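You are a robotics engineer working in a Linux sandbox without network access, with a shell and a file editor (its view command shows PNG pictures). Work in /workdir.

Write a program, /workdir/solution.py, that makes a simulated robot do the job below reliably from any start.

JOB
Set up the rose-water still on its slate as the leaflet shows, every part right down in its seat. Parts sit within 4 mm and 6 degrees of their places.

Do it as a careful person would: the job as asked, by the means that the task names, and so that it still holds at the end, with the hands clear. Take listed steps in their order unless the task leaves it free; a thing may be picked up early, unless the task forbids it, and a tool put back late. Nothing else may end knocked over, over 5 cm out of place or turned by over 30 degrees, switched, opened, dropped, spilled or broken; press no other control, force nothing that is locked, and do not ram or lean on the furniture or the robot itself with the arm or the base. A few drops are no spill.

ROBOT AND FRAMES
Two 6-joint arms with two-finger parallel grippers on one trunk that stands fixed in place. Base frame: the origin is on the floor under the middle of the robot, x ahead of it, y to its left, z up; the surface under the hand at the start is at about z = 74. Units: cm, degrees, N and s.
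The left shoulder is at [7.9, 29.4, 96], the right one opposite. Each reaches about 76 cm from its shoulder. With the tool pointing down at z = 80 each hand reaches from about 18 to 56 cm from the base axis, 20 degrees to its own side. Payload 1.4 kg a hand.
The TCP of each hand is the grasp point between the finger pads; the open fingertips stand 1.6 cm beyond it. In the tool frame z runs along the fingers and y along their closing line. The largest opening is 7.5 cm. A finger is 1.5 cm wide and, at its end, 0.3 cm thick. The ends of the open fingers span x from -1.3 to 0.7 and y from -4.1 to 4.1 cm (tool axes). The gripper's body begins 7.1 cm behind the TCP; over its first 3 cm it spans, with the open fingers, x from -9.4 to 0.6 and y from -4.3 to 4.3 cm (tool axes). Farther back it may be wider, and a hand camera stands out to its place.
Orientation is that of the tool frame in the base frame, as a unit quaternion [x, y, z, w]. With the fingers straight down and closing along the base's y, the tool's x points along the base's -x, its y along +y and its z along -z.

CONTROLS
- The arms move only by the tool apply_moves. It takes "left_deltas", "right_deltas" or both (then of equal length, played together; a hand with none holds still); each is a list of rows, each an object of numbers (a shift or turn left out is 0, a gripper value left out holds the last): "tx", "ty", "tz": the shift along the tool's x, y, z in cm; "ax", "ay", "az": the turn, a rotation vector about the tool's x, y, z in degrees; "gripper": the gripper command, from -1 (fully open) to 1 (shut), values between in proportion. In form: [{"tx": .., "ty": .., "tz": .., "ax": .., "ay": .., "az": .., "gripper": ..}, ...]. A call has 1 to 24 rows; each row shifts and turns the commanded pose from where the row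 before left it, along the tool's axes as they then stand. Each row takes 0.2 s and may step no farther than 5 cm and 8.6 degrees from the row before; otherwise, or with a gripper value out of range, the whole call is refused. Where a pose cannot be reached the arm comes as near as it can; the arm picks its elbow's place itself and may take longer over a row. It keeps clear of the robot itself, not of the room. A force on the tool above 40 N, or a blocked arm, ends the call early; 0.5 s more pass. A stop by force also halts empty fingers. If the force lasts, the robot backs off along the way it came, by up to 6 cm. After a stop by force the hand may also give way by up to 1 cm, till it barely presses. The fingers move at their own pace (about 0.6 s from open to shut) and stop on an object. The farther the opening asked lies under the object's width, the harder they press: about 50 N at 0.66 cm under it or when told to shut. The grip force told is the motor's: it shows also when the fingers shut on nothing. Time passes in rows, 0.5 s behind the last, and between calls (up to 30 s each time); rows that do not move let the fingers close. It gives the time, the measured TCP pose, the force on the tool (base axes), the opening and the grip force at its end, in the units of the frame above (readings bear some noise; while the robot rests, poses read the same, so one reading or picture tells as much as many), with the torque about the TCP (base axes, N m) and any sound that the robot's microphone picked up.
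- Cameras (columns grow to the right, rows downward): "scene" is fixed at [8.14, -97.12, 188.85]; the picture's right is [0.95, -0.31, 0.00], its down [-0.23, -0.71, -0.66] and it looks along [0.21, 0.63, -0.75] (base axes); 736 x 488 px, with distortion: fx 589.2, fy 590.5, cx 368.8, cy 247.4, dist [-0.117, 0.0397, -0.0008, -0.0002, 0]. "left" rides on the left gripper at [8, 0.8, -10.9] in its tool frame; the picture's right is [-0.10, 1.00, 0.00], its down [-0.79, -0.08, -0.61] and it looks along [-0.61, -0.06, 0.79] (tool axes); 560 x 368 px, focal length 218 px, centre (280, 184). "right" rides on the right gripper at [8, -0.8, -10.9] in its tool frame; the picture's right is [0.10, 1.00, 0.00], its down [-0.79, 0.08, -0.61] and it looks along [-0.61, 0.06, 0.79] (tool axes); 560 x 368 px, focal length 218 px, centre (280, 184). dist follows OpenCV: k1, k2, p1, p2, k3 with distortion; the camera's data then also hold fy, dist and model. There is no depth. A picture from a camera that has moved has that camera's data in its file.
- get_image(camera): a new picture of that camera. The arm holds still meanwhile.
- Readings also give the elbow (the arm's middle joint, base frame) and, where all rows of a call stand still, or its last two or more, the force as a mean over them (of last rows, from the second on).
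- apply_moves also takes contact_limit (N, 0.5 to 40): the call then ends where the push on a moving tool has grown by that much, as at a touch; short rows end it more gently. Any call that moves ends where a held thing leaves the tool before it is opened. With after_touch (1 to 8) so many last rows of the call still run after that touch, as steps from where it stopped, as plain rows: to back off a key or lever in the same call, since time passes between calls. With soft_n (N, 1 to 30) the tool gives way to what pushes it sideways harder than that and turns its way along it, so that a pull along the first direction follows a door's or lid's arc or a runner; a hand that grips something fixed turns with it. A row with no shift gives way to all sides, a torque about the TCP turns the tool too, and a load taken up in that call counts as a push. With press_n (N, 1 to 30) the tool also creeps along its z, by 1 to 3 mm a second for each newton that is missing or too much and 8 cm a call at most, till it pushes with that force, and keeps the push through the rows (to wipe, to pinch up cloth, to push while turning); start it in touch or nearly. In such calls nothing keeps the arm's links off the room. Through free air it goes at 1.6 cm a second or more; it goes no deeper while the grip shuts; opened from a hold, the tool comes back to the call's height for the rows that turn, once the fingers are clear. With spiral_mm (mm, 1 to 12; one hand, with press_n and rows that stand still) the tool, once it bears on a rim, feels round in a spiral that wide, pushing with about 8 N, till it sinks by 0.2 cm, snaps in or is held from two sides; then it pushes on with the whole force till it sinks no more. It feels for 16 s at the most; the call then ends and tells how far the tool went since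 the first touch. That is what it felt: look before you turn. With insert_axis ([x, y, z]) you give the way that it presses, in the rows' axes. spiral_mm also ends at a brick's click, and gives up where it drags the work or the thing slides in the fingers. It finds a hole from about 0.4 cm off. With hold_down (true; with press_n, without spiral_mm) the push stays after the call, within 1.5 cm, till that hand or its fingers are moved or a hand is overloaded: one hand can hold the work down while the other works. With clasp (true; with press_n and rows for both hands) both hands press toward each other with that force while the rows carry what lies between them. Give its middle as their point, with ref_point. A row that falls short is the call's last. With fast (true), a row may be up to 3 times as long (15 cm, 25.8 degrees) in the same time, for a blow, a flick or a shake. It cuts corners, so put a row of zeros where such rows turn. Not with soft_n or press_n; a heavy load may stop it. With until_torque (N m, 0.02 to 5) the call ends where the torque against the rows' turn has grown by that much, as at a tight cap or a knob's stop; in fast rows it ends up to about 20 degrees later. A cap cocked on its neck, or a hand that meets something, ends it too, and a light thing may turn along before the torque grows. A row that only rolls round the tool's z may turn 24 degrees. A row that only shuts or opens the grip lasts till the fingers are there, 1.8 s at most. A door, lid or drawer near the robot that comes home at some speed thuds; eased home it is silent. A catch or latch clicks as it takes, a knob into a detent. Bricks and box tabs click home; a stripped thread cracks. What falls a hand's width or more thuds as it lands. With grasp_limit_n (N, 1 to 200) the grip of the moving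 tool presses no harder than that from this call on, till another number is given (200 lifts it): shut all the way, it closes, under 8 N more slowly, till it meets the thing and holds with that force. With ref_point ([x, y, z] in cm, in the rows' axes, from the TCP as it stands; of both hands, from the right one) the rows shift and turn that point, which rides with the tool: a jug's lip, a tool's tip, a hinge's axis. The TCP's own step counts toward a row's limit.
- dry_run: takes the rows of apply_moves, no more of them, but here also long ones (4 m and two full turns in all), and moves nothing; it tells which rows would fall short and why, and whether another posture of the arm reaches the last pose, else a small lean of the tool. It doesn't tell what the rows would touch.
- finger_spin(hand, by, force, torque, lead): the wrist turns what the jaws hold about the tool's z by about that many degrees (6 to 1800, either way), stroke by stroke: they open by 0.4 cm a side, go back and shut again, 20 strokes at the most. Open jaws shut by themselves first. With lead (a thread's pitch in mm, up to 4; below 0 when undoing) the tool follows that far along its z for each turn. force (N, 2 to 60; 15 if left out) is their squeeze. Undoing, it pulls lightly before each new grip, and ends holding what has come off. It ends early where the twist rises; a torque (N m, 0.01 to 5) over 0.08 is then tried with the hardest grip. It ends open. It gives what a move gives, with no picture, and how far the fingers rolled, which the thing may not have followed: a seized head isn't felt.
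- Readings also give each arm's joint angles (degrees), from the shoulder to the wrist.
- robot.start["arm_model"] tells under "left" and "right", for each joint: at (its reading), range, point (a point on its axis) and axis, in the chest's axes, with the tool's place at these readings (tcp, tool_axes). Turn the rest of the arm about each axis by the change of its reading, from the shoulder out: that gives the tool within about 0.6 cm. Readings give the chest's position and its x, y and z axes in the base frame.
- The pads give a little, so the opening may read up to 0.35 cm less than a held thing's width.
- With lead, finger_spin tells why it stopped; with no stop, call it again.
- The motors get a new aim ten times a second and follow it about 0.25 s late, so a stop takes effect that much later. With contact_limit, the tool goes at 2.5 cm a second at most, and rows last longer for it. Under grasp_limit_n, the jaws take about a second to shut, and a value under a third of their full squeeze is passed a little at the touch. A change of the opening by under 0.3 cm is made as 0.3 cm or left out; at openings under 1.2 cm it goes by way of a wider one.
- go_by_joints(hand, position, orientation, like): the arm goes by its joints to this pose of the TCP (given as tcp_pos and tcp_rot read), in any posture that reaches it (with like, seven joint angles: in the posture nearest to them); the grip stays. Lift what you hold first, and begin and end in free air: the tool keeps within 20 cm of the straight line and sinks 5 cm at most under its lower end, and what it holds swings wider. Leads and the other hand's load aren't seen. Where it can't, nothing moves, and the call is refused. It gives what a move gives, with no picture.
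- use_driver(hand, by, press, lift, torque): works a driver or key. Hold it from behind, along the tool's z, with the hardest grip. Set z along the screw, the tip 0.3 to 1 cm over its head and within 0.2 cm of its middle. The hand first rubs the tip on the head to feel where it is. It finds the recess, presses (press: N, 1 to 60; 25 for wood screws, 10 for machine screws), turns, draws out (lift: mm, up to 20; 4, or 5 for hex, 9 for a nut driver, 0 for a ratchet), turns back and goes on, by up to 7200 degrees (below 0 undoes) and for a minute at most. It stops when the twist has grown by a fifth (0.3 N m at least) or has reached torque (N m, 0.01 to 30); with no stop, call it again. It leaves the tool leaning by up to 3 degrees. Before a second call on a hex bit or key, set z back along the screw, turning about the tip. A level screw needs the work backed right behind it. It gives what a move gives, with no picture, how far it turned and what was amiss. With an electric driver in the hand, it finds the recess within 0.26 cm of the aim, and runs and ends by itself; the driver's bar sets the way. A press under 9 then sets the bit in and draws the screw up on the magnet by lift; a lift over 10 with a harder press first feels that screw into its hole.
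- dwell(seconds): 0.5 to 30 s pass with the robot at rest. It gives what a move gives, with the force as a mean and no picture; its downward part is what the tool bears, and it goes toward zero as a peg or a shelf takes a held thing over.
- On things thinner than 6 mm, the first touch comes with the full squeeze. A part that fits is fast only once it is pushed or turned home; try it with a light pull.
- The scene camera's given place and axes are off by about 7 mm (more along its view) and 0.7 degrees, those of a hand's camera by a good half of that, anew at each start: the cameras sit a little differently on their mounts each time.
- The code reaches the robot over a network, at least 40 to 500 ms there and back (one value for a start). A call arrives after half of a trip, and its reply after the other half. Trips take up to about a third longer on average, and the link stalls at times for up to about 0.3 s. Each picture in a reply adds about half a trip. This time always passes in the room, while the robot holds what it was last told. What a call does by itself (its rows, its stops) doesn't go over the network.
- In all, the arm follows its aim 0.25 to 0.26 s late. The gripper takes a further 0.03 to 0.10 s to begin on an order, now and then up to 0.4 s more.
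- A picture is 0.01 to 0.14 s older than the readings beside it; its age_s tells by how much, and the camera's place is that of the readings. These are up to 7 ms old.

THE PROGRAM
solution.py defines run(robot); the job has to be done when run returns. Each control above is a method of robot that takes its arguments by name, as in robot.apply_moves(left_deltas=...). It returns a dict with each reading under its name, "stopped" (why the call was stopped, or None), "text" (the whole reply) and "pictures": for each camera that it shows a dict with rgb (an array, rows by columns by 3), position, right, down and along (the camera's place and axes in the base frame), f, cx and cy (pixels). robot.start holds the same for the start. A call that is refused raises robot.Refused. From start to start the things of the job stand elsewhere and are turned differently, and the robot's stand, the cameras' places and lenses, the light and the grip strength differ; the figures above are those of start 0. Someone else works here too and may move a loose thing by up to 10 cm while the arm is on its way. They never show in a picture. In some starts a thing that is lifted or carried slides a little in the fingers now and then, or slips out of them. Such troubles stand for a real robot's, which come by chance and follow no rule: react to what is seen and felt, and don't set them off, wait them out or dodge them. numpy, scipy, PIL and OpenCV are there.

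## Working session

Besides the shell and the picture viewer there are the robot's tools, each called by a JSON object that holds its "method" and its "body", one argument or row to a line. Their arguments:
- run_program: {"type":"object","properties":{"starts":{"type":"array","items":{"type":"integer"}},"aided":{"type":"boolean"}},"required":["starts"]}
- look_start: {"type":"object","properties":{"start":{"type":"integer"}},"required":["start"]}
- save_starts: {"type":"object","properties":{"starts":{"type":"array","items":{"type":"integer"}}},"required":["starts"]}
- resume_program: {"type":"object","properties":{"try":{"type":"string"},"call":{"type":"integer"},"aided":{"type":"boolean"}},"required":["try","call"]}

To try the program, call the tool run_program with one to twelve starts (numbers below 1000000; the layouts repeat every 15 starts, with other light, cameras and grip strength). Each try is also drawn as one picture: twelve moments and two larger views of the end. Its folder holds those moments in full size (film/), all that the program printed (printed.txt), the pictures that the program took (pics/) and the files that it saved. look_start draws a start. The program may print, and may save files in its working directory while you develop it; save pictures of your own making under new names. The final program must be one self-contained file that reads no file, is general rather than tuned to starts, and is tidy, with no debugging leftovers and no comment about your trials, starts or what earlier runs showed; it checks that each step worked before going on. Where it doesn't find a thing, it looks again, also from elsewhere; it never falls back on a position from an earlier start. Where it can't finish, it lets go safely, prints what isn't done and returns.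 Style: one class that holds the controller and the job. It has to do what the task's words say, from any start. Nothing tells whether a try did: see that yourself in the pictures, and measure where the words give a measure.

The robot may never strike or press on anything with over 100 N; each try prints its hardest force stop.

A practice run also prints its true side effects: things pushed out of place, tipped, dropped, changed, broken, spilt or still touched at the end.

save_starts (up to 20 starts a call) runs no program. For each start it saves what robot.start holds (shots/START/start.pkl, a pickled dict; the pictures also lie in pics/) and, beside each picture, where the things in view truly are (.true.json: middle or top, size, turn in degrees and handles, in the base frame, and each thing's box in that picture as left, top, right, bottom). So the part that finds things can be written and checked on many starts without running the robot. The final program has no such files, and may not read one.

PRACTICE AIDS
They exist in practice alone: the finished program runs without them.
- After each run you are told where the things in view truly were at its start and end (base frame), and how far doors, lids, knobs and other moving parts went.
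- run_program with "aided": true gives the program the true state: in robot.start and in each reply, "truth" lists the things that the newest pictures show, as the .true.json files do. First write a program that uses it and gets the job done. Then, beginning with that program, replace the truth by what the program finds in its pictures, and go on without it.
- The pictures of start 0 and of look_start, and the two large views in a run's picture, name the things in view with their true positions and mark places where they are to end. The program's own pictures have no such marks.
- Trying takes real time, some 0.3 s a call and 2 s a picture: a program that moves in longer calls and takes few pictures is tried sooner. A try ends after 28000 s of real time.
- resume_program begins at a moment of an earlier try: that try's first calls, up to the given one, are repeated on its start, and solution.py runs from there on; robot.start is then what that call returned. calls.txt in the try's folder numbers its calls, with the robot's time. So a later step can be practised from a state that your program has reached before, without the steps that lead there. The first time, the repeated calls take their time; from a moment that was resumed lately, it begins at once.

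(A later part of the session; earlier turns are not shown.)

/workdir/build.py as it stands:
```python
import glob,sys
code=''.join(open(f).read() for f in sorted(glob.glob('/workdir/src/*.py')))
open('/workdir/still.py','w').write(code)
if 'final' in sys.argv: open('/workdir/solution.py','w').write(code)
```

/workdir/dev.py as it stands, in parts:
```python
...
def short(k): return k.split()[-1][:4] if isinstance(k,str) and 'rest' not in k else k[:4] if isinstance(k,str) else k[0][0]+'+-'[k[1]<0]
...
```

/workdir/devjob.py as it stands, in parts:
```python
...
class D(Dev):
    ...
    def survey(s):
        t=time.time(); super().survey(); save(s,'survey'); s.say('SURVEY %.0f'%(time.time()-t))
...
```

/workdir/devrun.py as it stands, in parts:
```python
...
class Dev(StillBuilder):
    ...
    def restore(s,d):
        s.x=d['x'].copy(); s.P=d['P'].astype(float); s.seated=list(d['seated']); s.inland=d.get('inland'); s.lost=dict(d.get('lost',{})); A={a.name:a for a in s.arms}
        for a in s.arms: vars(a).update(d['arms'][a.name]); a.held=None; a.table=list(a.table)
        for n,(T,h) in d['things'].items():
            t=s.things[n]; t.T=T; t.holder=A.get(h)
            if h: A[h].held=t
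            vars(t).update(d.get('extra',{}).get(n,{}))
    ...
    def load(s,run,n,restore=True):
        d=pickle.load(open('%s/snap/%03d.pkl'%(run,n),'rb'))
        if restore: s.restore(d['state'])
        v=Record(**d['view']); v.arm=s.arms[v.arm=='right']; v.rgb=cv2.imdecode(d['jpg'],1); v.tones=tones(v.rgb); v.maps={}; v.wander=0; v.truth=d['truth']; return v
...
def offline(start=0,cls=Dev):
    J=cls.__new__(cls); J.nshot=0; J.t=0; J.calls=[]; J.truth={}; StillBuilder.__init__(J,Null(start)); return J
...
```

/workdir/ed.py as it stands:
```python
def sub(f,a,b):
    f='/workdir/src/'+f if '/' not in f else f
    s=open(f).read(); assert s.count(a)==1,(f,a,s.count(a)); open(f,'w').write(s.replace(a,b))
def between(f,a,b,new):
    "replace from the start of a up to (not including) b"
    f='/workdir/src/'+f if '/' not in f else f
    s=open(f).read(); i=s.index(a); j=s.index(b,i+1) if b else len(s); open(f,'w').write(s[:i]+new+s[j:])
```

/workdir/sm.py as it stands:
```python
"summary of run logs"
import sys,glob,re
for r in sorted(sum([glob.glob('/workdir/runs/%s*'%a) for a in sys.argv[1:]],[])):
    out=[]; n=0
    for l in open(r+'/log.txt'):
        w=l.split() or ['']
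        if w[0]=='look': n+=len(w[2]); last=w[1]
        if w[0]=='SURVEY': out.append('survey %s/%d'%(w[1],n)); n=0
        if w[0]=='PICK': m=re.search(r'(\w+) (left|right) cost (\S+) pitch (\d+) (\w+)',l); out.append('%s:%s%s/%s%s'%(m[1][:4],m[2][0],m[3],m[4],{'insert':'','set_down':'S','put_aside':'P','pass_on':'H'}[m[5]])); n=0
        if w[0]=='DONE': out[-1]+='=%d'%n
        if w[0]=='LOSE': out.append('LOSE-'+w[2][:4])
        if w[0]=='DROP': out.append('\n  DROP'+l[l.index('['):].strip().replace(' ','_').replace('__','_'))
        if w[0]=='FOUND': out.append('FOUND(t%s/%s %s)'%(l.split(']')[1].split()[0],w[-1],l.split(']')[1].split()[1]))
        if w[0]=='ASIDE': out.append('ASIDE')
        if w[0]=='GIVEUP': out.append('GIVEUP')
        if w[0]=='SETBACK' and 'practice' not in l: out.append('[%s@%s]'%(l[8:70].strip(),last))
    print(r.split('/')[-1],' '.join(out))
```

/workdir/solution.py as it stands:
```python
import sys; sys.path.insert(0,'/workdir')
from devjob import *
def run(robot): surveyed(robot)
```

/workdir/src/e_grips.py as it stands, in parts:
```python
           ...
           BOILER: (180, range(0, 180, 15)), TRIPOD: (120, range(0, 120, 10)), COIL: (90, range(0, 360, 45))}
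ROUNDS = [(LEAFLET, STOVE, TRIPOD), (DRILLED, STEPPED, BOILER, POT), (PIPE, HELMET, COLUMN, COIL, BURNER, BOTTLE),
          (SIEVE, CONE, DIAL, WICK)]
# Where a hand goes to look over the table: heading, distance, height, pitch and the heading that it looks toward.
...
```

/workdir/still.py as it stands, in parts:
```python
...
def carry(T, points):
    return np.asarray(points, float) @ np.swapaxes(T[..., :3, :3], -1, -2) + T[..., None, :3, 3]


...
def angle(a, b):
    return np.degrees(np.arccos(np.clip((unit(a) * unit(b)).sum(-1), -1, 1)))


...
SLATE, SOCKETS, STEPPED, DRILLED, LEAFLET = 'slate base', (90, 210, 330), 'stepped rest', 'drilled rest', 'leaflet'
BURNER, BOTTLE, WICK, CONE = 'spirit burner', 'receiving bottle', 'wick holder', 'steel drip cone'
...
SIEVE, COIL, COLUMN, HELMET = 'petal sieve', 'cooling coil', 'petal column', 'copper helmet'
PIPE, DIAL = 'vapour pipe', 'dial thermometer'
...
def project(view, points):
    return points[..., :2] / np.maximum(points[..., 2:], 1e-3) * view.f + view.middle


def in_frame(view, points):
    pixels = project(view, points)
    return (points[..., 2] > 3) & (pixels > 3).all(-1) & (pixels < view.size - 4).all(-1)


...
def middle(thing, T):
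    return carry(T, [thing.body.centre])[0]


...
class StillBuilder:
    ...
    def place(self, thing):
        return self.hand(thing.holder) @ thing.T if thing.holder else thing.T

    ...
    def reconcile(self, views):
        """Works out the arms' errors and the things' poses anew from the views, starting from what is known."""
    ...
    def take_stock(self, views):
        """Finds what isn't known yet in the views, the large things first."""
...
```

```bash
cd /workdir && for s in 65 69; do grep -n "SEARCH\|FOUND\|SURVEY" runs/043_start$s/log.txt | head -6 | cut -c1-220; done; sleep 500; cat o0.txt o1.txt | grep -v "^04"
```

```text
1:SEARCH ['hold'] hold[ 61.2 -31.6  77.8] t0 0.52/0.40 hold[ 60.8 -50.5  77.9] t0 0.31/0.19 hold[ 66.2 -32.3  75.1] t126 0.25/0.19 hold[ 61.2 -31.6  75.4] t0 0.12/0.00
5:SEARCH ['hold'] hold[ 61.3 -31.6  77.9] t3 0.78/0.55 hold[ 63.7 -30.3  75.2] t89 0.30/0.22 hold[ 60.8 -50.7  77.9] t0 0.30/0.18 hold[ 61.3 -31.6  75.4] t0 0.23/0.00
6:FOUND wick holder [ 61.25 -31.6   77.86] 3 0.55 true [61.8, -32.0, 77.9] 0
7:SURVEY 357
16:SEARCH ['colu'] colu[ 69.3 -13.5  77. ] t0 0.61/0.52 colu[ 67.7 -12.5  77.8] t60 0.34/0.26 colu[ 72.4 -13.1  78. ] t42 0.25/0.20 colu[68.3 -6.  77.3] t30 0.22/0.13
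20:SEARCH ['colu'] colu[ 69.3 -13.4  76.9] t0 0.66/0.56 colu[ 66.3 -12.1  77.5] t61 0.26/0.14 colu[67.7 -5.6 77. ] t14 0.17/0.08 colu[ 63.7 -13.3  77.7] t61 0.15/0.09
1:SEARCH ['hold'] hold[ 67.7 -24.6  77.8] t0 0.51/0.39 hold[ 71.1 -43.7  77.9] t0 0.30/0.18 hold[ 64.3 -23.7  75.5] t0 0.29/0.23 hold[ 70.7 -24.   75.2] t65 0.14/-0.01
5:SEARCH ['hold'] hold[ 67.7 -24.6  77.8] t5 0.76/0.53 hold[ 72.3 -43.8  77.9] t0 0.34/0.22 hold[ 69.9 -22.8  75.1] t89 0.30/0.16 hold[ 67.7 -24.6  75.4] t0 0.23/0.00
6:FOUND wick holder [ 67.7  -24.62  77.83] 5 0.53 true [68.1, -25.0, 77.9] 0
7:SURVEY 362
038_start61 old y -75.9 70.6 x 27.1 95.6 | new y -73.9 64.1 (w 138.0) x 28.0 95.4 []
038_start59 old y -75.2 65.3 x 28.2 96.1 | new y -74.3 64.4 (w 138.7) x 28.5 95.2 []
038_start57 old y -74.7 65.8 x 28.1 95.6 | new y -73.6 64.9 (w 138.5) x 29.1 95.4 []
038_start55 old y -66.1 75.9 x 27.0 95.8 | new y -64.7 74.7 (w 139.4) x 27.3 95.3 []
036_start52 old y -66.2 76.3 x 28.1 95.7 | new y -64.4 74.6 (w 139.0) x 29.3 95.3 []
036_start50 old y -60.0 80.1 x 27.5 95.5 | new y -59.5 79.0 (w 138.5) x 28.5 95.5 ['ther off [-15.5   2.6]']
036_start48 old y -80.2 60.3 x 26.7 96.0 | new y -79.0 59.2 (w 138.3) x 27.4 95.1 []
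033_start46 old y -75.5 66.5 x 28.1 95.9 | new y -73.8 65.3 (w 139.1) x 28.4 95.3 []
033_start44 old y -74.6 65.4 x 28.4 96.2 | new y -74.2 64.6 (w 138.8) x 29.1 95.1 []
033_start42 old y -79.3 65.7 x 28.4 95.7 | new y -73.9 64.6 (w 138.5) x 29.0 95.4 []
033_start40 old y -65.4 75.4 x 26.7 95.9 | new y -64.6 74.5 (w 139.1) x 27.2 95.2 []
032_start98 old y -70.1 71.9 x 33.7 95.8 | new y -69.7 69.8 (w 139.5) x 34.3 95.3 ['cone MISSING', 'hold MISSING']
038_start60 old y -70.4 70.6 x 29.1 95.9 | new y -69.3 69.3 (w 138.6) x 30.0 95.2 []
038_start58 old y -76.5 65.5 x 27.5 95.5 | new y -74.5 64.0 (w 138.5) x 28.0 95.5 []
038_start56 old y -79.4 61.9 x 27.8 95.8 | new y -79.2 59.8 (w 139.0) x 28.6 95.3 []
038_start54 old y -64.7 75.4 x 32.2 95.8 | new y -64.3 74.2 (w 138.5) x 32.9 95.3 []
036_start51 old y -65.6 75.4 x 27.3 95.8 | new y -64.6 74.8 (w 139.4) x 28.0 95.3 []
036_start49 old y -59.9 79.9 x 34.2 95.8 | new y -59.7 79.7 (w 139.4) x 34.8 95.4 []
036_start47 old y -59.7 79.8 x 33.3 96.1 | new y -59.5 79.5 (w 139.0) x 34.0 95.3 []
036_start45 old y -70.5 72.0 x 29.1 95.9 | new y -69.6 69.2 (w 138.8) x 29.9 95.2 []
036_start43 old y -76.2 65.8 x 27.2 95.7 | new y -74.3 64.7 (w 139.0) x 27.7 95.3 []
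033_start41 old y -79.4 60.5 x 27.7 95.9 | new y -79.2 59.3 (w 138.5) x 28.4 95.3 []
033_start39 old y -66.1 74.9 x 31.8 95.9 | new y -64.7 74.3 (w 139.0) x 32.8 95.2 []
```

```bash
cd /workdir && python3 sm.py 036 | grep start50; head -8 runs/036_start50/log.txt | cut -c1-200; head -12 runs/032_start98/log.txt | cut -c1-200; cat > t83.py <<'E'
from devjob import *
run=sys.argv[1]; name=[n for n in STEPS if short(n)==sys.argv[2]][0]
J=offline(int(run.split('start')[1])%15); R='/workdir/runs/'+run
views=[J.load(R,n) for n in range(1,15)]
tr={o['name']:o for v in views for o in v.truth}; print(tr[name])
S=J.search
def search(th,v,f=False):
    O=S(th,v,f)
    for o in O:
        if o.thing.name in (DIAL,CONE,WICK): print(short(o.thing.name),o.place.round(1),int(angle(o.T[:3,2],Z)),'%.2f %.2f %.2f'%(o.merit,o.rating,o.rank))
    return O
J.search=search; J.take_stock(views)
for n in (DIAL,CONE,WICK): print(n,tr[n]['centre'],J.things[n].T is not None and middle(J.things[n],J.things[n].T))
rows=[]
for c in (tr[name]['centre'],middle(J.things[name],J.things[name].T)):
    tiles=[]
    for v in sorted(views,key=lambda v:norm(v.T[:3,3]-c)):
        p=carry(inv(v.T),[c])
        if in_frame(v,p)[0]:
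            u=project(v,p)[0].round().astype(int); im=np.pad(v.rgb,((25,25),(25,25),(0,0)))[u[1]:u[1]+50,u[0]:u[0]+50]
            tiles.append(cv2.resize(im,None,fx=5,fy=5,interpolation=cv2.INTER_CUBIC))
    rows.append(np.hstack((tiles+[0*tiles[0]]*5)[:5]))
cv2.imwrite('v/a.png',np.vstack(rows)[...,::-1])
E
python3 t83.py 036_start50 ther
```

```text
036_start50 survey 224/0 colu:r2.0/53S burn:l1.4/39=13 bott:r0.2/40 [the black tripod isn't where it was.@35] LOSE-trip FOUND(t0/0 0.64) bott:r0.3/45=12 hold:r2.7/55=12 cone:r0.8/39=12 LOSE-ther FOUND(t0/0 0.60) ring:l1.0/39=13 trip:r0.3/29=12 boil:l1.8/43=12 pot:r0.5/25=16 siev:r1.4/44=17 coil:r1.2/52=16 colu:r1.1/45=12 helm:l0.9/49=13 pipe:r0.3/35=12 ther:r1.8/54=12
SURVEY 224
PICK petal column right cost 2.0 pitch 53 set_down t=57
 look 15 r 0.72/140  true c[68.9, -6.4, 76.9] foot 74.0 tilt 0
  glide err [0.03 0.04 0.01] 0.5 
 look 16 r 0.72/158  true c[68.9, -6.4, 76.9] foot 74.0 tilt 0
  glide err [-0.   -0.09 -0.15] 0.2 
 look 17 r 0.70/151  true c[68.9, -6.4, 76.9] foot 74.0 tilt 0
  glide err [ 0.02 -0.16 -0.93] 1.0 
SEARCH ['cone', 'hold'] cone[ 77.  -39.4  75.2] t62 0.51/0.44 hold[ 74.5 -22.3  77.9] t0 0.50/0.38 cone[50.6 -6.6 75.1] t62 0.40/0.32 hold[ 70.6 -41.8  77.8] t0 0.36/0.24
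 look 15 r  
 look 16 r  
 look 17 r  
SEARCH ['cone', 'hold'] hold[ 74.5 -22.2  77.8] t0 0.65/0.53 cone[ 76.9 -39.4  75.3] t62 0.54/0.47 cone[50.6 -3.8 75.2] t62 0.35/0.30 hold[ 72.2 -20.3  75.2] t65 0.26/0.20
FOUND steel drip cone [ 76.95 -39.35  75.33] 62 0.47 true [76.1, -39.6, 75.3] 62
 look 18 r  
 look 19 r  
SEARCH ['hold'] hold[ 74.5 -22.3  77.8] t2 0.72/0.51 hold[ 71.9 -20.2  75.3] t0 0.37/0.30 hold[ 70.6 -41.2  77.9] t0 0.29/0.17 hold[ 68.1 -42.9  75.2] t65 0.26/0.19
FOUND wick holder [ 74.52 -22.25  77.75] 2 0.51 true [73.6, -22.6, 77.9] 0
SURVEY 330
PICK spirit burner left cost 1.4 pitch 44 insert t=142
{'name': 'dial thermometer', 'centre': [69.6, -32.5, 75.5], 'size': [3.5, 3.5, 3.1], 'yaw': 68.0, 'tilt': 0, 'foot_top_z': [74.0, 77.1]}
cone [ 53.4 -29.5  76. ] 0 0.33 0.56 0.66
hold [ 61.2 -31.6  77.8] 0 0.40 0.50 0.62
ther [ 53.5 -29.5  75.9] 0 0.42 0.47 0.60
ther [ 69.  -32.   75.6] 0 0.41 0.46 0.58
cone [ 55.6 -29.1  75.2] 62 0.27 0.33 0.41
hold [ 60.7 -50.4  77.9] 0 0.40 0.21 0.33
dial thermometer [69.6, -32.5, 75.5] [ 53.43 -29.54  75.87]
steel drip cone [54.0, -29.9, 75.9] [ 53.37 -29.51  75.97]
wick holder [61.8, -32.0, 77.9] [ 61.2  -31.63  77.84]
```

View /workdir/v/a.png

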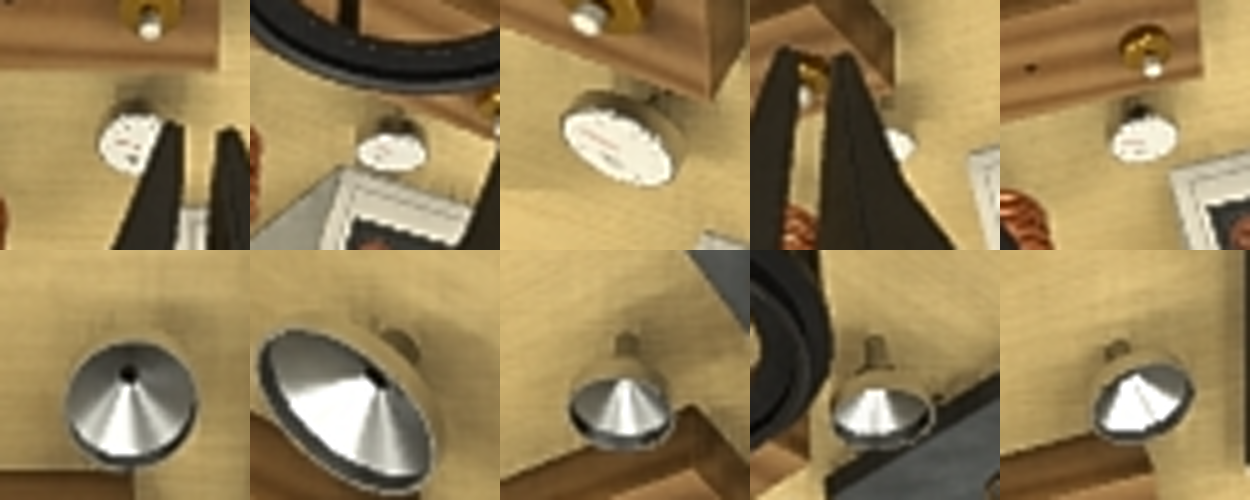

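```bash
cd /workdir && cat > t84.py <<'E'
import os; os.environ['OMP_NUM_THREADS']=os.environ['OPENBLAS_NUM_THREADS']='1'
from devjob import *
cv2.setNumThreads(1)
J=offline(0)
for run in sys.argv[1:]:
    R='/workdir/runs/'+run
    views=[J.load(R,n,False) for n in range(1,15)]
    f=R+'/snap/survey.pkl'
    J.restore(pickle.load(open(f if os.path.exists(f) else R+'/snap/stock.pkl','rb')))
    J.reconcile(views)
    tr={o['name']:o for v in views for o in v.truth or []}
    th=[J.things[CONE],J.things[DIAL]]
    for t in th: t.T=None
    O=J.search(th,views); s=''
    for at in (CONE,DIAL):
        s+=' | at %s t%d:'%(short(at),tr[at]['tilt'])
        for n in (at,CONE if at==DIAL else DIAL):
            o=[o for o in O if o.thing.name==n and norm(o.place-tr[at]['centre'])<3]
            s+=' %s %.2f/%.2f m%.2f'%(short(n),o[0].rank,o[0].rating,o[0].merit) if o else ' %s       -        '%short(n)
    print(run,s,flush=True)
E
(python3 t84.py $(cat l0) > o0.txt 2>&1 &) ; python3 t84.py $(cat l1) > o1.txt 2>&1; sleep 20; cat o0.txt o1.txt
```

```text
049_start105  | at cone t0: cone       -         ther       -         | at ther t0: ther 0.70/0.58 m0.41 cone       -        
043_start76  | at cone t0: cone 0.59/0.50 m0.28 ther 0.50/0.39 m0.38 | at ther t0: ther 0.70/0.56 m0.46 cone 0.40/0.31 m0.30
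043_start70  | at cone t0: cone 0.69/0.61 m0.28 ther 0.56/0.46 m0.36 | at ther t0: ther 0.68/0.55 m0.42 cone 0.38/0.30 m0.28
043_start65  | at cone t0: cone 0.56/0.46 m0.34 ther 0.54/0.41 m0.44 | at ther t0: ther 0.56/0.42 m0.45 cone 0.35/0.26 m0.32
042_start74  | at cone t0: cone 0.69/0.59 m0.36 ther 0.60/0.47 m0.42 | at ther t0: ther 0.66/0.52 m0.45 cone 0.39/0.30 m0.30
042_start72  | at cone t0: cone 0.57/0.47 m0.33 ther 0.61/0.47 m0.44 | at ther t0: ther 0.73/0.61 m0.41 cone 0.38/0.29 m0.28
042_start67  | at cone t0: cone 0.58/0.48 m0.31 ther 0.48/0.35 m0.41 | at ther t0: ther 0.69/0.58 m0.38 cone 0.37/0.29 m0.26
042_start63  | at cone t0: cone 0.61/0.52 m0.30 ther 0.51/0.39 m0.40 | at ther t0: ther 0.68/0.55 m0.44 cone 0.40/0.32 m0.28
038_start61  | at cone t0: cone       -         ther 0.52/0.42 m0.35 | at ther t0: ther 0.70/0.57 m0.42 cone       -        
038_start59  | at cone t0: cone 0.75/0.64 m0.35 ther 0.62/0.50 m0.41 | at ther t0: ther 0.69/0.56 m0.43 cone 0.42/0.34 m0.28
038_start57  | at cone t0: cone 0.70/0.61 m0.31 ther 0.65/0.52 m0.44 | at ther t0: ther 0.73/0.62 m0.35 cone 0.43/0.35 m0.26
038_start55  | at cone t0: cone 0.67/0.59 m0.28 ther 0.55/0.44 m0.35 | at ther t0: ther 0.67/0.54 m0.45 cone 0.36/0.27 m0.31
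036_start52  | at cone t0: cone 0.60/0.51 m0.30 ther 0.49/0.37 m0.41 | at ther t0: ther 0.71/0.59 m0.38 cone 0.37/0.29 m0.27
036_start50  | at cone t0: cone 0.67/0.57 m0.33 ther 0.61/0.48 m0.42 | at ther t0: ther 0.59/0.46 m0.42 cone 0.37/0.29 m0.26
036_start48  | at cone t0: cone 0.63/0.55 m0.28 ther 0.56/0.44 m0.38 | at ther t0: ther 0.69/0.55 m0.45 cone 0.39/0.31 m0.27
033_start46  | at cone t0: cone 0.53/0.45 m0.27 ther 0.48/0.36 m0.39 | at ther t0: ther 0.66/0.52 m0.45 cone 0.39/0.30 m0.32
033_start44  | at cone t0: cone 0.69/0.58 m0.37 ther 0.60/0.47 m0.42 | at ther t0: ther 0.65/0.52 m0.44 cone       -        
033_start42  | at cone t0: cone 0.70/0.61 m0.31 ther 0.67/0.53 m0.45 | at ther t0: ther 0.71/0.60 m0.37 cone 0.41/0.32 m0.28
033_start40  | at cone t0: cone 0.69/0.61 m0.27 ther 0.57/0.47 m0.35 | at ther t0: ther 0.67/0.54 m0.45 cone 0.37/0.28 m0.30
032_start98  | at cone t62: cone 0.34/0.27 m0.22 ther 0.37/0.29 m0.26 | at ther t0: ther 0.63/0.50 m0.43 cone 0.39/0.31 m0.28
032_start68  | at cone t62: cone       -         ther 0.36/0.27 m0.30 | at ther t0: ther 0.64/0.51 m0.44 cone 0.39/0.29 m0.33
027_start38  | at cone t62: cone 0.37/0.30 m0.23 ther 0.39/0.30 m0.31 | at ther t0: ther 0.64/0.52 m0.42 cone 0.40/0.32 m0.30
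043_start77  | at cone t0: cone 0.61/0.53 m0.27 ther 0.50/0.39 m0.36 | at ther t52: ther 0.63/0.51 m0.39 cone 0.41/0.31 m0.36
043_start75  | at cone t0: cone       -         ther 0.47/0.37 m0.33 | at ther t0: ther 0.68/0.54 m0.44 cone 0.39/0.30 m0.29
043_start69  | at cone t0: cone 0.64/0.54 m0.31 ther 0.50/0.39 m0.38 | at ther t0: ther 0.63/0.49 m0.46 cone 0.35/0.25 m0.31
043_start64  | at cone t0: cone 0.63/0.55 m0.29 ther 0.51/0.39 m0.39 | at ther t0: ther 0.62/0.50 m0.42 cone 0.39/0.31 m0.28
042_start73  | at cone t0: cone 0.68/0.60 m0.28 ther 0.52/0.42 m0.32 | at ther t0: ther 0.68/0.55 m0.45 cone 0.34/0.25 m0.30
042_start71  | at cone t0: cone 0.63/0.53 m0.31 ther 0.49/0.37 m0.41 | at ther t0: ther 0.55/0.42 m0.44 cone 0.36/0.26 m0.33
042_start66  | at cone t0: cone 0.58/0.50 m0.28 ther 0.47/0.37 m0.33 | at ther t0: ther 0.66/0.52 m0.46 cone 0.41/0.31 m0.33
042_start62  | at cone t0: cone 0.58/0.50 m0.29 ther 0.47/0.35 m0.40 | at ther t52: ther 0.64/0.49 m0.49 cone 0.42/0.31 m0.35
038_start60  | at cone t0: cone 0.69/0.62 m0.23 ther 0.56/0.47 m0.31 | at ther t0: ther 0.72/0.59 m0.43 cone 0.41/0.34 m0.26
038_start58  | at cone t0: cone 0.69/0.62 m0.25 ther 0.56/0.47 m0.29 | at ther t0: ther 0.68/0.55 m0.43 cone 0.36/0.28 m0.28
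038_start56  | at cone t0: cone 0.68/0.59 m0.29 ther 0.53/0.42 m0.38 | at ther t0: ther 0.60/0.47 m0.44 cone 0.39/0.30 m0.29
038_start54  | at cone t0: cone 0.71/0.61 m0.31 ther 0.55/0.44 m0.34 | at ther t0: ther 0.68/0.56 m0.40 cone 0.41/0.33 m0.25
036_start51  | at cone t0: cone 0.59/0.50 m0.27 ther 0.46/0.36 m0.34 | at ther t0: ther 0.64/0.50 m0.45 cone 0.41/0.31 m0.34
036_start49  | at cone t0: cone 0.63/0.55 m0.29 ther 0.52/0.41 m0.39 | at ther t0: ther 0.61/0.48 m0.43 cone 0.39/0.30 m0.30
036_start47  | at cone t0: cone 0.59/0.49 m0.32 ther 0.48/0.36 m0.40 | at ther t52: ther 0.64/0.52 m0.41 cone 0.41/0.32 m0.31
036_start45  | at cone t0: cone       -         ther       -         | at ther t0: ther 0.70/0.57 m0.43 cone       -        
036_start43  | at cone t0: cone 0.67/0.59 m0.27 ther 0.53/0.44 m0.32 | at ther t0: ther 0.67/0.53 m0.45 cone 0.36/0.27 m0.31
033_start41  | at cone t0: cone 0.71/0.62 m0.29 ther 0.57/0.46 m0.34 | at ther t0: ther 0.66/0.54 m0.38 cone 0.41/0.35 m0.23
033_start39  | at cone t0: cone 0.67/0.58 m0.30 ther 0.52/0.41 m0.36 | at ther t0: ther 0.66/0.53 m0.42 cone 0.35/0.27 m0.28
032_start83  | at cone t62: cone 0.36/0.30 m0.21 ther 0.39/0.30 m0.30 | at ther t0: ther 0.66/0.53 m0.42 cone 0.41/0.32 m0.29
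032_start53  | at cone t62: cone 0.36/0.29 m0.23 ther 0.39/0.30 m0.29 | at ther t0: ther 0.66/0.54 m0.42 cone 0.41/0.32 m0.29
027_start35  | at cone t0: cone 0.63/0.53 m0.33 ther 0.58/0.45 m0.42 | at ther t0: ther 0.62/0.49 m0.45 cone 0.40/0.31 m0.29
```

```bash
cd /workdir && cat > e1.py <<'E'
from ed import *
sub('e_grips.py','''ROUNDS = [(LEAFLET,''','''# Things are looked for in rounds, each after those that it could be mistaken for.
ROUNDS = [(LEAFLET,''')
sub('e_grips.py','''          (SIEVE, CONE, DIAL, WICK)]''','''          (SIEVE, CONE, WICK), (DIAL,)]''')
E
python3 e1.py && python3 build.py && grep -n "ROUNDS" src/*.py; (python3 t82.py 036_start50 042_start72 033_start42 038_start61 032_start68 032_start83 027_start35 043_start65 > o0.txt 2>&1 &) ; python3 t82.py 049_start105 032_start98 042_start71 036_start45 032_start53 027_start38 043_start77 043_start69 > o1.txt 2>&1; sleep 15; cat o0.txt o1.txt
```

```text
src/e_grips.py:26:ROUNDS = [(LEAFLET, STOVE, TRIPOD), (DRILLED, STEPPED, BOILER, POT), (PIPE, HELMET, COLUMN, COIL, BURNER, BOTTLE),
src/h_find.py:211:        for names in ROUNDS + [list(self.things)]:
src/h_find.py:216:                if names is ROUNDS[1] or names is ROUNDS[-1]:
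036_start50 old y -60.0 80.1 x 27.5 95.5 | new y -59.5 79.0 (w 138.5) x 28.5 95.5 []
042_start72 old y -76.4 65.6 x 28.4 95.6 | new y -73.5 65.1 (w 138.5) x 29.0 95.5 []
033_start42 old y -79.3 65.7 x 28.4 95.7 | new y -73.9 64.6 (w 138.5) x 29.0 95.4 []
038_start61 old y -75.9 70.6 x 27.1 95.6 | new y -73.9 64.1 (w 138.0) x 28.0 95.4 []
032_start68 old y -70.0 71.0 x 33.7 95.8 | new y -69.3 69.9 (w 139.2) x 34.2 95.3 ['cone MISSING', 'hold MISSING']
032_start83 old y -70.3 69.7 x 33.8 95.7 | new y -69.4 69.2 (w 138.6) x 34.0 95.4 []
027_start35 old y -61.0 80.5 x 27.2 95.8 | new y -59.8 80.2 (w 140.0) x 27.8 95.2 []
043_start65 old y -61.4 80.1 x 27.0 95.6 | new y -60.0 80.1 (w 140.0) x 27.5 95.4 ['hold MISSING']
049_start105 old y -70.5 73.0 x 29.1 95.9 | new y -69.7 69.3 (w 139.0) x 29.8 95.3 []
032_start98 old y -70.1 71.9 x 33.7 95.8 | new y -69.7 69.8 (w 139.5) x 34.3 95.3 ['cone MISSING', 'hold MISSING']
042_start71 old y -79.4 61.3 x 27.8 95.7 | new y -79.3 59.6 (w 139.0) x 28.6 95.4 []
036_start45 old y -70.5 72.0 x 29.1 95.9 | new y -69.6 69.2 (w 138.8) x 29.9 95.2 []
032_start53 old y -69.6 70.4 x 33.1 96.2 | new y -69.1 69.8 (w 138.8) x 34.2 95.0 ['cone MISSING', 'hold MISSING']
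027_start38 old y -69.8 70.4 x 33.2 95.8 | new y -69.3 69.4 (w 138.7) x 34.2 95.3 ['cone MISSING']
043_start77 old y -59.3 79.7 x 33.4 96.2 | new y -59.1 79.4 (w 138.5) x 34.2 95.2 []
043_start69 old y -67.1 75.8 x 32.1 95.9 | new y -65.0 74.7 (w 139.7) x 32.8 95.2 ['hold MISSING']
```

{"method": "run_program", "body": {
  "starts": [1005,1006,1007,1008,1009,1010,1011],
  "aided": true
}}

```text
start 1005: the program ran to its end; ended at 68 s after 32 calls; force stops 0; side effects: none; picture: runs/050_start1005/film.png
truly, at the start (base frame, cm): spirit burner middle [34.0, 17.0, 75.6], turned -85.0 degrees; wick holder middle [66.5, -20.5, 77.9], turned -90.0 degrees; black stove ring middle [60.6, 25.6, 78.0], turned 0.0 degrees; copper boiler middle [46.5, 43.3, 78.4], turned -141.0 degrees; petal sieve middle [46.0, 23.6, 75.4], turned 92.0 degrees; petal column middle [63.4, 49.8, 76.9], turned 87.0 degrees; copper helmet middle [35.5, 27.7, 77.4], turned -85.0 degrees; receiving bottle middle [37.2, -37.7, 77.3], turned 175.0 degrees; steel drip cone middle [44.2, -33.0, 75.9], turned 127.0 degrees; black tripod middle [42.7, -49.6, 79.9], turned -137.0 degrees; cooler pot middle [33.3, -14.9, 77.8], turned -178.0 degrees; cooling coil middle [51.9, -24.0, 79.9], turned -92.0 degrees; vapour pipe middle [38.3, 2.3, 79.7], turned -65.0 degrees; dial thermometer middle [65.9, -4.0, 75.5], turned -69.0 degrees
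truly, at the end (base frame, cm): spirit burner middle [34.0, 17.0, 75.6], turned -85.0 degrees; wick holder middle [66.5, -20.5, 77.9], turned -90.0 degrees; black stove ring middle [60.6, 25.6, 78.0], turned 0.0 degrees; copper boiler middle [46.5, 43.3, 78.4], turned -141.0 degrees; petal sieve middle [46.0, 23.6, 75.4], turned 92.0 degrees; petal column middle [63.4, 49.8, 76.9], turned 87.0 degrees; copper helmet middle [35.5, 27.7, 77.4], turned -85.0 degrees; receiving bottle middle [37.2, -37.7, 77.3], turned 175.0 degrees; steel drip cone middle [44.2, -33.0, 75.9], turned 127.0 degrees; black tripod middle [42.7, -49.6, 79.9], turned -137.0 degrees; cooler pot middle [33.3, -14.9, 77.8], turned -178.0 degrees; cooling coil middle [51.9, -24.0, 79.9], turned -92.0 degrees; vapour pipe middle [38.3, 2.3, 79.7], turned -65.0 degrees; dial thermometer middle [65.9, -4.0, 75.5], turned -69.0 degrees; stepped rest middle [38.3, 2.3, 77.4], turned -65.0 degrees; drilled rest middle [66.5, -30.2, 75.7], turned -90.0 degrees
STOCK all found

start 1006: the program ran to its end; ended at 62 s after 32 calls; force stops 0; side effects: none; picture: runs/050_start1006/film.png
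truly, at the start (base frame, cm): spirit burner middle [36.0, 48.0, 75.6], turned 105.0 degrees; wick holder middle [61.8, -17.0, 77.9], turned -90.0 degrees; black stove ring middle [58.6, 28.6, 78.0], turned -87.0 degrees; copper boiler middle [49.2, 51.5, 78.4], turned 0.0 degrees; petal sieve middle [47.7, 36.0, 75.4], turned 107.0 degrees; petal column middle [64.2, 40.6, 76.9], turned 36.0 degrees; copper helmet middle [35.4, 29.4, 77.4], turned 101.0 degrees; receiving bottle middle [52.3, -36.1, 77.3], turned -1.0 degrees; steel drip cone middle [69.4, -25.2, 75.9], turned -57.0 degrees; black tripod middle [39.7, -38.6, 79.9], turned 114.0 degrees; cooler pot middle [36.3, -24.8, 77.8], turned 83.0 degrees; cooling coil middle [67.9, -36.2, 79.9], turned 8.0 degrees; vapour pipe middle [38.0, 6.9, 79.7], turned -72.0 degrees; dial thermometer middle [67.7, -16.7, 75.5], turned 88.0 degrees; stepped rest middle [38.0, 6.9, 77.4], turned -72.0 degrees; drilled rest middle [61.8, -26.8, 75.7], turned -90.0 degrees
truly, at the end (base frame, cm): spirit burner middle [36.0, 48.0, 75.6], turned 105.0 degrees; wick holder middle [61.8, -17.0, 77.9], turned -90.0 degrees; black stove ring middle [58.6, 28.6, 78.0], turned -87.0 degrees; copper boiler middle [49.2, 51.5, 78.4], turned 0.0 degrees; petal sieve middle [47.7, 36.0, 75.4], turned 107.0 degrees; petal column middle [64.2, 40.6, 76.9], turned 36.0 degrees; copper helmet middle [35.4, 29.4, 77.4], turned 101.0 degrees; receiving bottle middle [52.3, -36.1, 77.3], turned -1.0 degrees; steel drip cone middle [69.4, -25.2, 75.9], turned -57.0 degrees; black tripod middle [39.7, -38.6, 79.9], turned 114.0 degrees; cooler pot middle [36.3, -24.8, 77.8], turned 83.0 degrees; cooling coil middle [67.9, -36.2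, 79.9], turned 8.0 degrees; vapour pipe middle [38.0, 6.9, 79.7], turned -72.0 degrees; dial thermometer middle [67.7, -16.7, 75.5], turned 88.0 degrees; stepped rest middle [38.0, 6.9, 77.4], turned -72.0 degrees; drilled rest middle [61.8, -26.8, 75.7], turned -90.0 degrees
STOCK all found

start 1007: the program ran to its end; ended at 57 s after 32 calls; force stops 0; side effects: none; picture: runs/050_start1007/film.png
truly, at the start (base frame, cm): spirit burner middle [37.9, 6.1, 75.6], turned -25.0 degrees; wick holder middle [66.8, -32.0, 77.9], turned -90.0 degrees; black stove ring middle [67.0, 13.6, 78.0], turned -14.0 degrees; copper boiler middle [41.1, 33.5, 78.4], turned 150.0 degrees; petal sieve middle [50.7, 13.7, 75.4], turned 89.0 degrees; petal column middle [59.1, 30.0, 76.9], turned -16.0 degrees; copper helmet middle [39.4, 15.5, 77.4], turned -81.0 degrees; receiving bottle middle [39.2, -31.1, 77.3], turned 178.0 degrees; steel drip cone middle [73.1, -25.1, 75.9], turned -27.0 degrees; black tripod middle [46.2, -49.0, 79.9], turned -87.0 degrees; cooler pot middle [50.3, -34.1, 77.8], turned 53.0 degrees; cooling coil middle [58.9, -60.7, 79.9], turned -142.0 degrees; vapour pipe middle [40.5, -9.7, 79.7], turned -104.0 degrees; dial thermometer middle [62.0, -48.7, 75.0], turned 127.0 degrees
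truly, at the end (base frame, cm): spirit burner middle [37.9, 6.1, 75.6], turned -25.0 degrees; wick holder middle [66.8, -32.0, 77.9], turned -90.0 degrees; black stove ring middle [67.0, 13.6, 78.0], turned -14.0 degrees; copper boiler middle [41.1, 33.5, 78.4], turned 150.0 degrees; petal sieve middle [50.7, 13.7, 75.4], turned 89.0 degrees; petal column middle [59.1, 30.0, 76.9], turned -16.0 degrees; copper helmet middle [39.4, 15.5, 77.4], turned -81.0 degrees; receiving bottle middle [39.2, -31.1, 77.3], turned 178.0 degrees; steel drip cone middle [73.1, -25.1, 75.9], turned -27.0 degrees; black tripod middle [46.2, -49.0, 79.9], turned -87.0 degrees; cooler pot middle [50.3, -34.1, 77.8], turned 53.0 degrees; cooling coil middle [58.9, -60.7, 79.9], turned -142.0 degrees; vapour pipe middle [40.5, -9.7, 79.7], turned -104.0 degrees; dial thermometer middle [62.0, -48.7, 75.0], turned 127.0 degrees; stepped rest middle [40.5, -9.7, 77.4], turned -104.0 degrees; slate base middle [59.8, -10.0, 75.3], turned -90.0 degrees
STOCK all found

start 1008: the program ran to its end; ended at 61 s after 32 calls; force stops 0; side effects: none; picture: runs/050_start1008/film.png
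truly, at the start (base frame, cm): spirit burner middle [38.4, 30.8, 75.6], turned -94.0 degrees; wick holder middle [63.3, -12.7, 77.9], turned -89.0 degrees; black stove ring middle [65.4, 35.2, 78.0], turned -88.0 degrees; copper boiler middle [47.7, 62.5, 78.4], turned 159.0 degrees; petal sieve middle [45.1, 40.2, 75.4], turned 127.0 degrees; petal column middle [60.3, 47.9, 76.9], turned 118.0 degrees; copper helmet middle [33.6, 39.9, 77.4], turned -87.0 degrees; receiving bottle middle [36.9, -8.6, 77.3], turned 36.0 degrees; steel drip cone middle [71.1, -21.8, 75.9], turned -108.0 degrees; black tripod middle [50.8, -35.8, 79.9], turned -42.0 degrees; cooler pot middle [49.1, -13.4, 77.8], turned -167.0 degrees; cooling coil middle [67.2, -46.8, 78.3], turned -88.0 degrees; vapour pipe middle [36.8, 12.9, 79.7], turned -102.0 degrees; dial thermometer middle [37.0, -19.4, 75.5], turned -143.0 degrees; stepped rest middle [36.8, 12.9, 77.4], turned -102.0 degrees; drilled rest middle [63.4, -22.4, 75.7], turned -89.0 degrees
truly, at the end (base frame, cm): spirit burner middle [38.4, 30.8, 75.6], turned -94.0 degrees; wick holder middle [63.3, -12.7, 77.9], turned -89.0 degrees; black stove ring middle [65.4, 35.2, 78.0], turned -88.0 degrees; copper boiler middle [47.7, 62.5, 78.4], turned 159.0 degrees; petal sieve middle [45.1, 40.2, 75.4], turned 127.0 degrees; petal column middle [60.3, 47.9, 76.9], turned 118.0 degrees; copper helmet middle [33.6, 39.9, 77.4], turned -87.0 degrees; receiving bottle middle [36.9, -8.6, 77.3], turned 36.0 degrees; steel drip cone middle [71.1, -21.8, 75.9], turned -108.0 degrees; black tripod middle [50.8, -35.8, 79.9], turned -42.0 degrees; cooler pot middle [49.1, -13.4, 77.8], turned -167.0 degrees; cooling coil middle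 [67.2, -46.8, 78.3], turned -88.0 degrees; vapour pipe middle [36.8, 12.9, 79.7], turned -102.0 degrees; dial thermometer middle [37.0, -19.4, 75.5], turned -143.0 degrees; stepped rest middle [36.8, 12.9, 77.4], turned -102.0 degrees; drilled rest middle [63.4, -22.4, 75.7], turned -89.0 degrees
STOCK all found

start 1009: the program ran to its end; ended at 62 s after 32 calls; force stops 0; side effects: none; picture: runs/050_start1009/film.png
truly, at the start (base frame, cm): spirit burner middle [37.7, 3.1, 75.6], turned -111.0 degrees; wick holder middle [64.8, -35.7, 77.9], turned -93.0 degrees; black stove ring middle [66.6, 18.6, 78.0], turned -88.0 degrees; copper boiler middle [55.3, 39.6, 78.4], turned 41.0 degrees; petal sieve middle [52.6, 22.3, 75.4], turned 173.0 degrees; petal column middle [56.0, 13.7, 76.9], turned -86.0 degrees; copper helmet middle [42.1, 18.5, 77.4], turned 109.0 degrees; receiving bottle middle [47.7, -22.2, 77.3], turned 24.0 degrees; steel drip cone middle [73.5, -15.0, 75.9], turned 73.0 degrees; black tripod middle [48.0, -52.0, 79.9], turned -150.0 degrees; cooler pot middle [53.5, -34.9, 77.8], turned -98.0 degrees; cooling coil middle [38.7, -39.0, 79.9], turned 92.0 degrees; vapour pipe middle [39.4, -18.3, 79.7], turned -82.0 degrees; dial thermometer middle [73.6, -52.5, 75.5], turned 156.0 degrees; stepped rest middle [39.4, -18.3, 77.4], turned -82.0 degrees; drilled rest middle [64.4, -45.4, 75.7], turned -93.0 degrees
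truly, at the end (base frame, cm): spirit burner middle [37.7, 3.1, 75.6], turned -111.0 degrees; wick holder middle [64.8, -35.7, 77.9], turned -93.0 degrees; black stove ring middle [66.6, 18.6, 78.0], turned -88.0 degrees; copper boiler middle [55.3, 39.6, 78.4], turned 41.0 degrees; petal sieve middle [52.6, 22.3, 75.4], turned 173.0 degrees; petal column middle [56.0, 13.7, 76.9], turned -86.0 degrees; copper helmet middle [42.1, 18.5, 77.4], turned 109.0 degrees; receiving bottle middle [47.7, -22.2, 77.3], turned 24.0 degrees; steel drip cone middle [73.5, -15.0, 75.9], turned 73.0 degrees; black tripod middle [48.0, -52.0, 79.9], turned -150.0 degrees; cooler pot middle [53.5, -34.9, 77.8], turned -98.0 degrees; cooling coil middle [38.7, -39.0, 79.9], turned 92.0 degrees; vapour pipe middle [39.4, -18.3, 79.7], turned -82.0 degrees; dial thermometer middle [73.6, -52.5, 75.5], turned 156.0 degrees; stepped rest middle [39.4, -18.3, 77.4], turned -82.0 degrees; slate base middle [59.8, -10.0, 75.3], turned -90.0 degrees
STOCK all found

start 1010: the program ran to its end; ended at 55 s after 32 calls; force stops 0; side effects: none; picture: runs/050_start1010/film.png
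truly, at the start (base frame, cm): spirit burner middle [33.0, 28.2, 75.6], turned -164.0 degrees; wick holder middle [61.8, -32.0, 77.9], turned -90.0 degrees; black stove ring middle [60.4, 14.3, 78.0], turned -122.0 degrees; copper boiler middle [55.1, 41.1, 78.4], turned -120.0 degrees; petal sieve middle [33.0, 7.2, 75.4], turned -18.0 degrees; petal column middle [68.9, -6.4, 76.9], turned 148.0 degrees; copper helmet middle [42.7, 24.2, 77.4], turned 64.0 degrees; receiving bottle middle [35.9, -48.0, 77.3], turned -149.0 degrees; steel drip cone middle [54.0, -29.9, 75.9], turned 106.0 degrees; black tripod middle [49.3, -44.9, 79.9], turned 41.0 degrees; cooler pot middle [34.5, -32.2, 77.8], turned -82.0 degrees; cooling coil middle [72.4, -41.7, 79.9], turned -94.0 degrees; vapour pipe middle [36.6, -14.6, 79.7], turned -107.0 degrees; dial thermometer middle [69.6, -32.5, 75.5], turned 68.0 degrees; stepped rest middle [36.6, -14.6, 77.4], turned -107.0 degrees; drilled rest middle [61.8, -41.8, 75.7], turned -90.0 degrees
truly, at the end (base frame, cm): spirit burner middle [33.0, 28.2, 75.6], turned -164.0 degrees; wick holder middle [61.8, -32.0, 77.9], turned -90.0 degrees; black stove ring middle [60.4, 14.3, 78.0], turned -122.0 degrees; copper boiler middle [55.1, 41.1, 78.4], turned -120.0 degrees; petal sieve middle [33.0, 7.2, 75.4], turned -18.0 degrees; petal column middle [68.9, -6.4, 76.9], turned 148.0 degrees; copper helmet middle [42.7, 24.2, 77.4], turned 64.0 degrees; receiving bottle middle [35.9, -48.0, 77.3], turned -149.0 degrees; steel drip cone middle [54.0, -29.9, 75.9], turned 106.0 degrees; black tripod middle [49.3, -44.9, 79.9], turned 41.0 degrees; cooler pot middle [34.5, -32.2, 77.8], turned -82.0 degrees; cooling coil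 middle [72.4, -41.7, 79.9], turned -94.0 degrees; vapour pipe middle [36.6, -14.6, 79.7], turned -107.0 degrees; dial thermometer middle [69.6, -32.5, 75.5], turned 68.0 degrees; stepped rest middle [36.6, -14.6, 77.4], turned -107.0 degrees; slate base middle [54.8, -10.0, 75.3], turned -90.0 degrees
STOCK all found

start 1011: the program ran to its end; ended at 57 s after 32 calls; force stops 0; side effects: none; picture: runs/050_start1011/film.png
truly, at the start (base frame, cm): spirit burner middle [41.7, 10.6, 75.6], turned 176.0 degrees; wick holder middle [61.8, -27.0, 77.9], turned -90.0 degrees; black stove ring middle [59.1, 24.1, 78.0], turned -122.0 degrees; copper boiler middle [40.2, 33.6, 78.4], turned -1.0 degrees; petal sieve middle [60.9, 42.9, 75.4], turned -109.0 degrees; petal column middle [69.3, 5.0, 76.9], turned 83.0 degrees; copper helmet middle [44.1, 19.9, 77.4], turned -91.0 degrees; receiving bottle middle [48.8, -26.0, 77.3], turned 41.0 degrees; black tripod middle [45.9, -53.9, 79.9], turned 40.0 degrees; cooler pot middle [32.8, -30.5, 77.8], turned 11.0 degrees; cooling coil middle [73.4, -42.5, 79.9], turned 117.0 degrees; vapour pipe middle [34.6, -7.8, 79.7], turned -87.0 degrees; dial thermometer middle [54.8, -36.6, 75.5], turned 32.0 degrees; stepped rest middle [34.6, -7.8, 77.4], turned -87.0 degrees; slate base middle [54.8, -5.0, 75.3], turned -90.0 degrees; drilled rest middle [61.8, -36.8, 75.7], turned -90.0 degrees
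truly, at the end (base frame, cm): spirit burner middle [41.7, 10.6, 75.6], turned 176.0 degrees; wick holder middle [61.8, -27.0, 77.9], turned -90.0 degrees; black stove ring middle [59.1, 24.1, 78.0], turned -122.0 degrees; copper boiler middle [40.2, 33.6, 78.4], turned -1.0 degrees; petal sieve middle [60.9, 42.9, 75.4], turned -109.0 degrees; petal column middle [69.3, 5.0, 76.9], turned 83.0 degrees; copper helmet middle [44.1, 19.9, 77.4], turned -91.0 degrees; receiving bottle middle [48.8, -26.0, 77.3], turned 41.0 degrees; steel drip cone middle [70.0, -12.1, 75.9], turned 142.0 degrees; black tripod middle [45.9, -53.9, 79.9], turned 40.0 degrees; cooler pot middle [32.8, -30.5, 77.8], turned 11.0 degrees; cooling coil middle [73.4, -42.5, 79.9], turned 117.0 degrees; vapour pipe middle [34.6, -7.8, 79.7], turned -87.0 degrees; dial thermometer middle [54.8, -36.6, 75.5], turned 32.0 degrees; stepped rest middle [34.6, -7.8, 77.4], turned -87.0 degrees; drilled rest middle [61.8, -36.8, 75.7], turned -90.0 degrees
STOCK all found
```

```bash
cd /workdir && python3 build.py final && awk 'length>120{print FILENAME": "FNR": "length}' solution.py; cp -r src old/src_ctx13b; cp solution.py final_051.py; md5sum solution.py; diff final_048.py solution.py
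```

```text
5d8f74d2469bead63b54940f6130b1b5  solution.py
599c599,601
<     return np.minimum(cells - top.min(0), top.max(0) - cells).min(1).clip(0)
---
>     lanes = [[along[across // 4 == lane] for lane in np.unique(across // 4)] for along, across in (top.T, top.T[::-1])]
>     low, high = ([np.median([end(lane) for lane in way]) for way in lanes] for end in (np.min, np.max))
>     return np.minimum(cells - low, high - cells).min(1).clip(0)
661a664
> # Things are looked for in rounds, each after those that it could be mistaken for.
663c666
<           (SIEVE, CONE, DIAL, WICK)]
---
>           (SIEVE, CONE, WICK), (DIAL,)]
```

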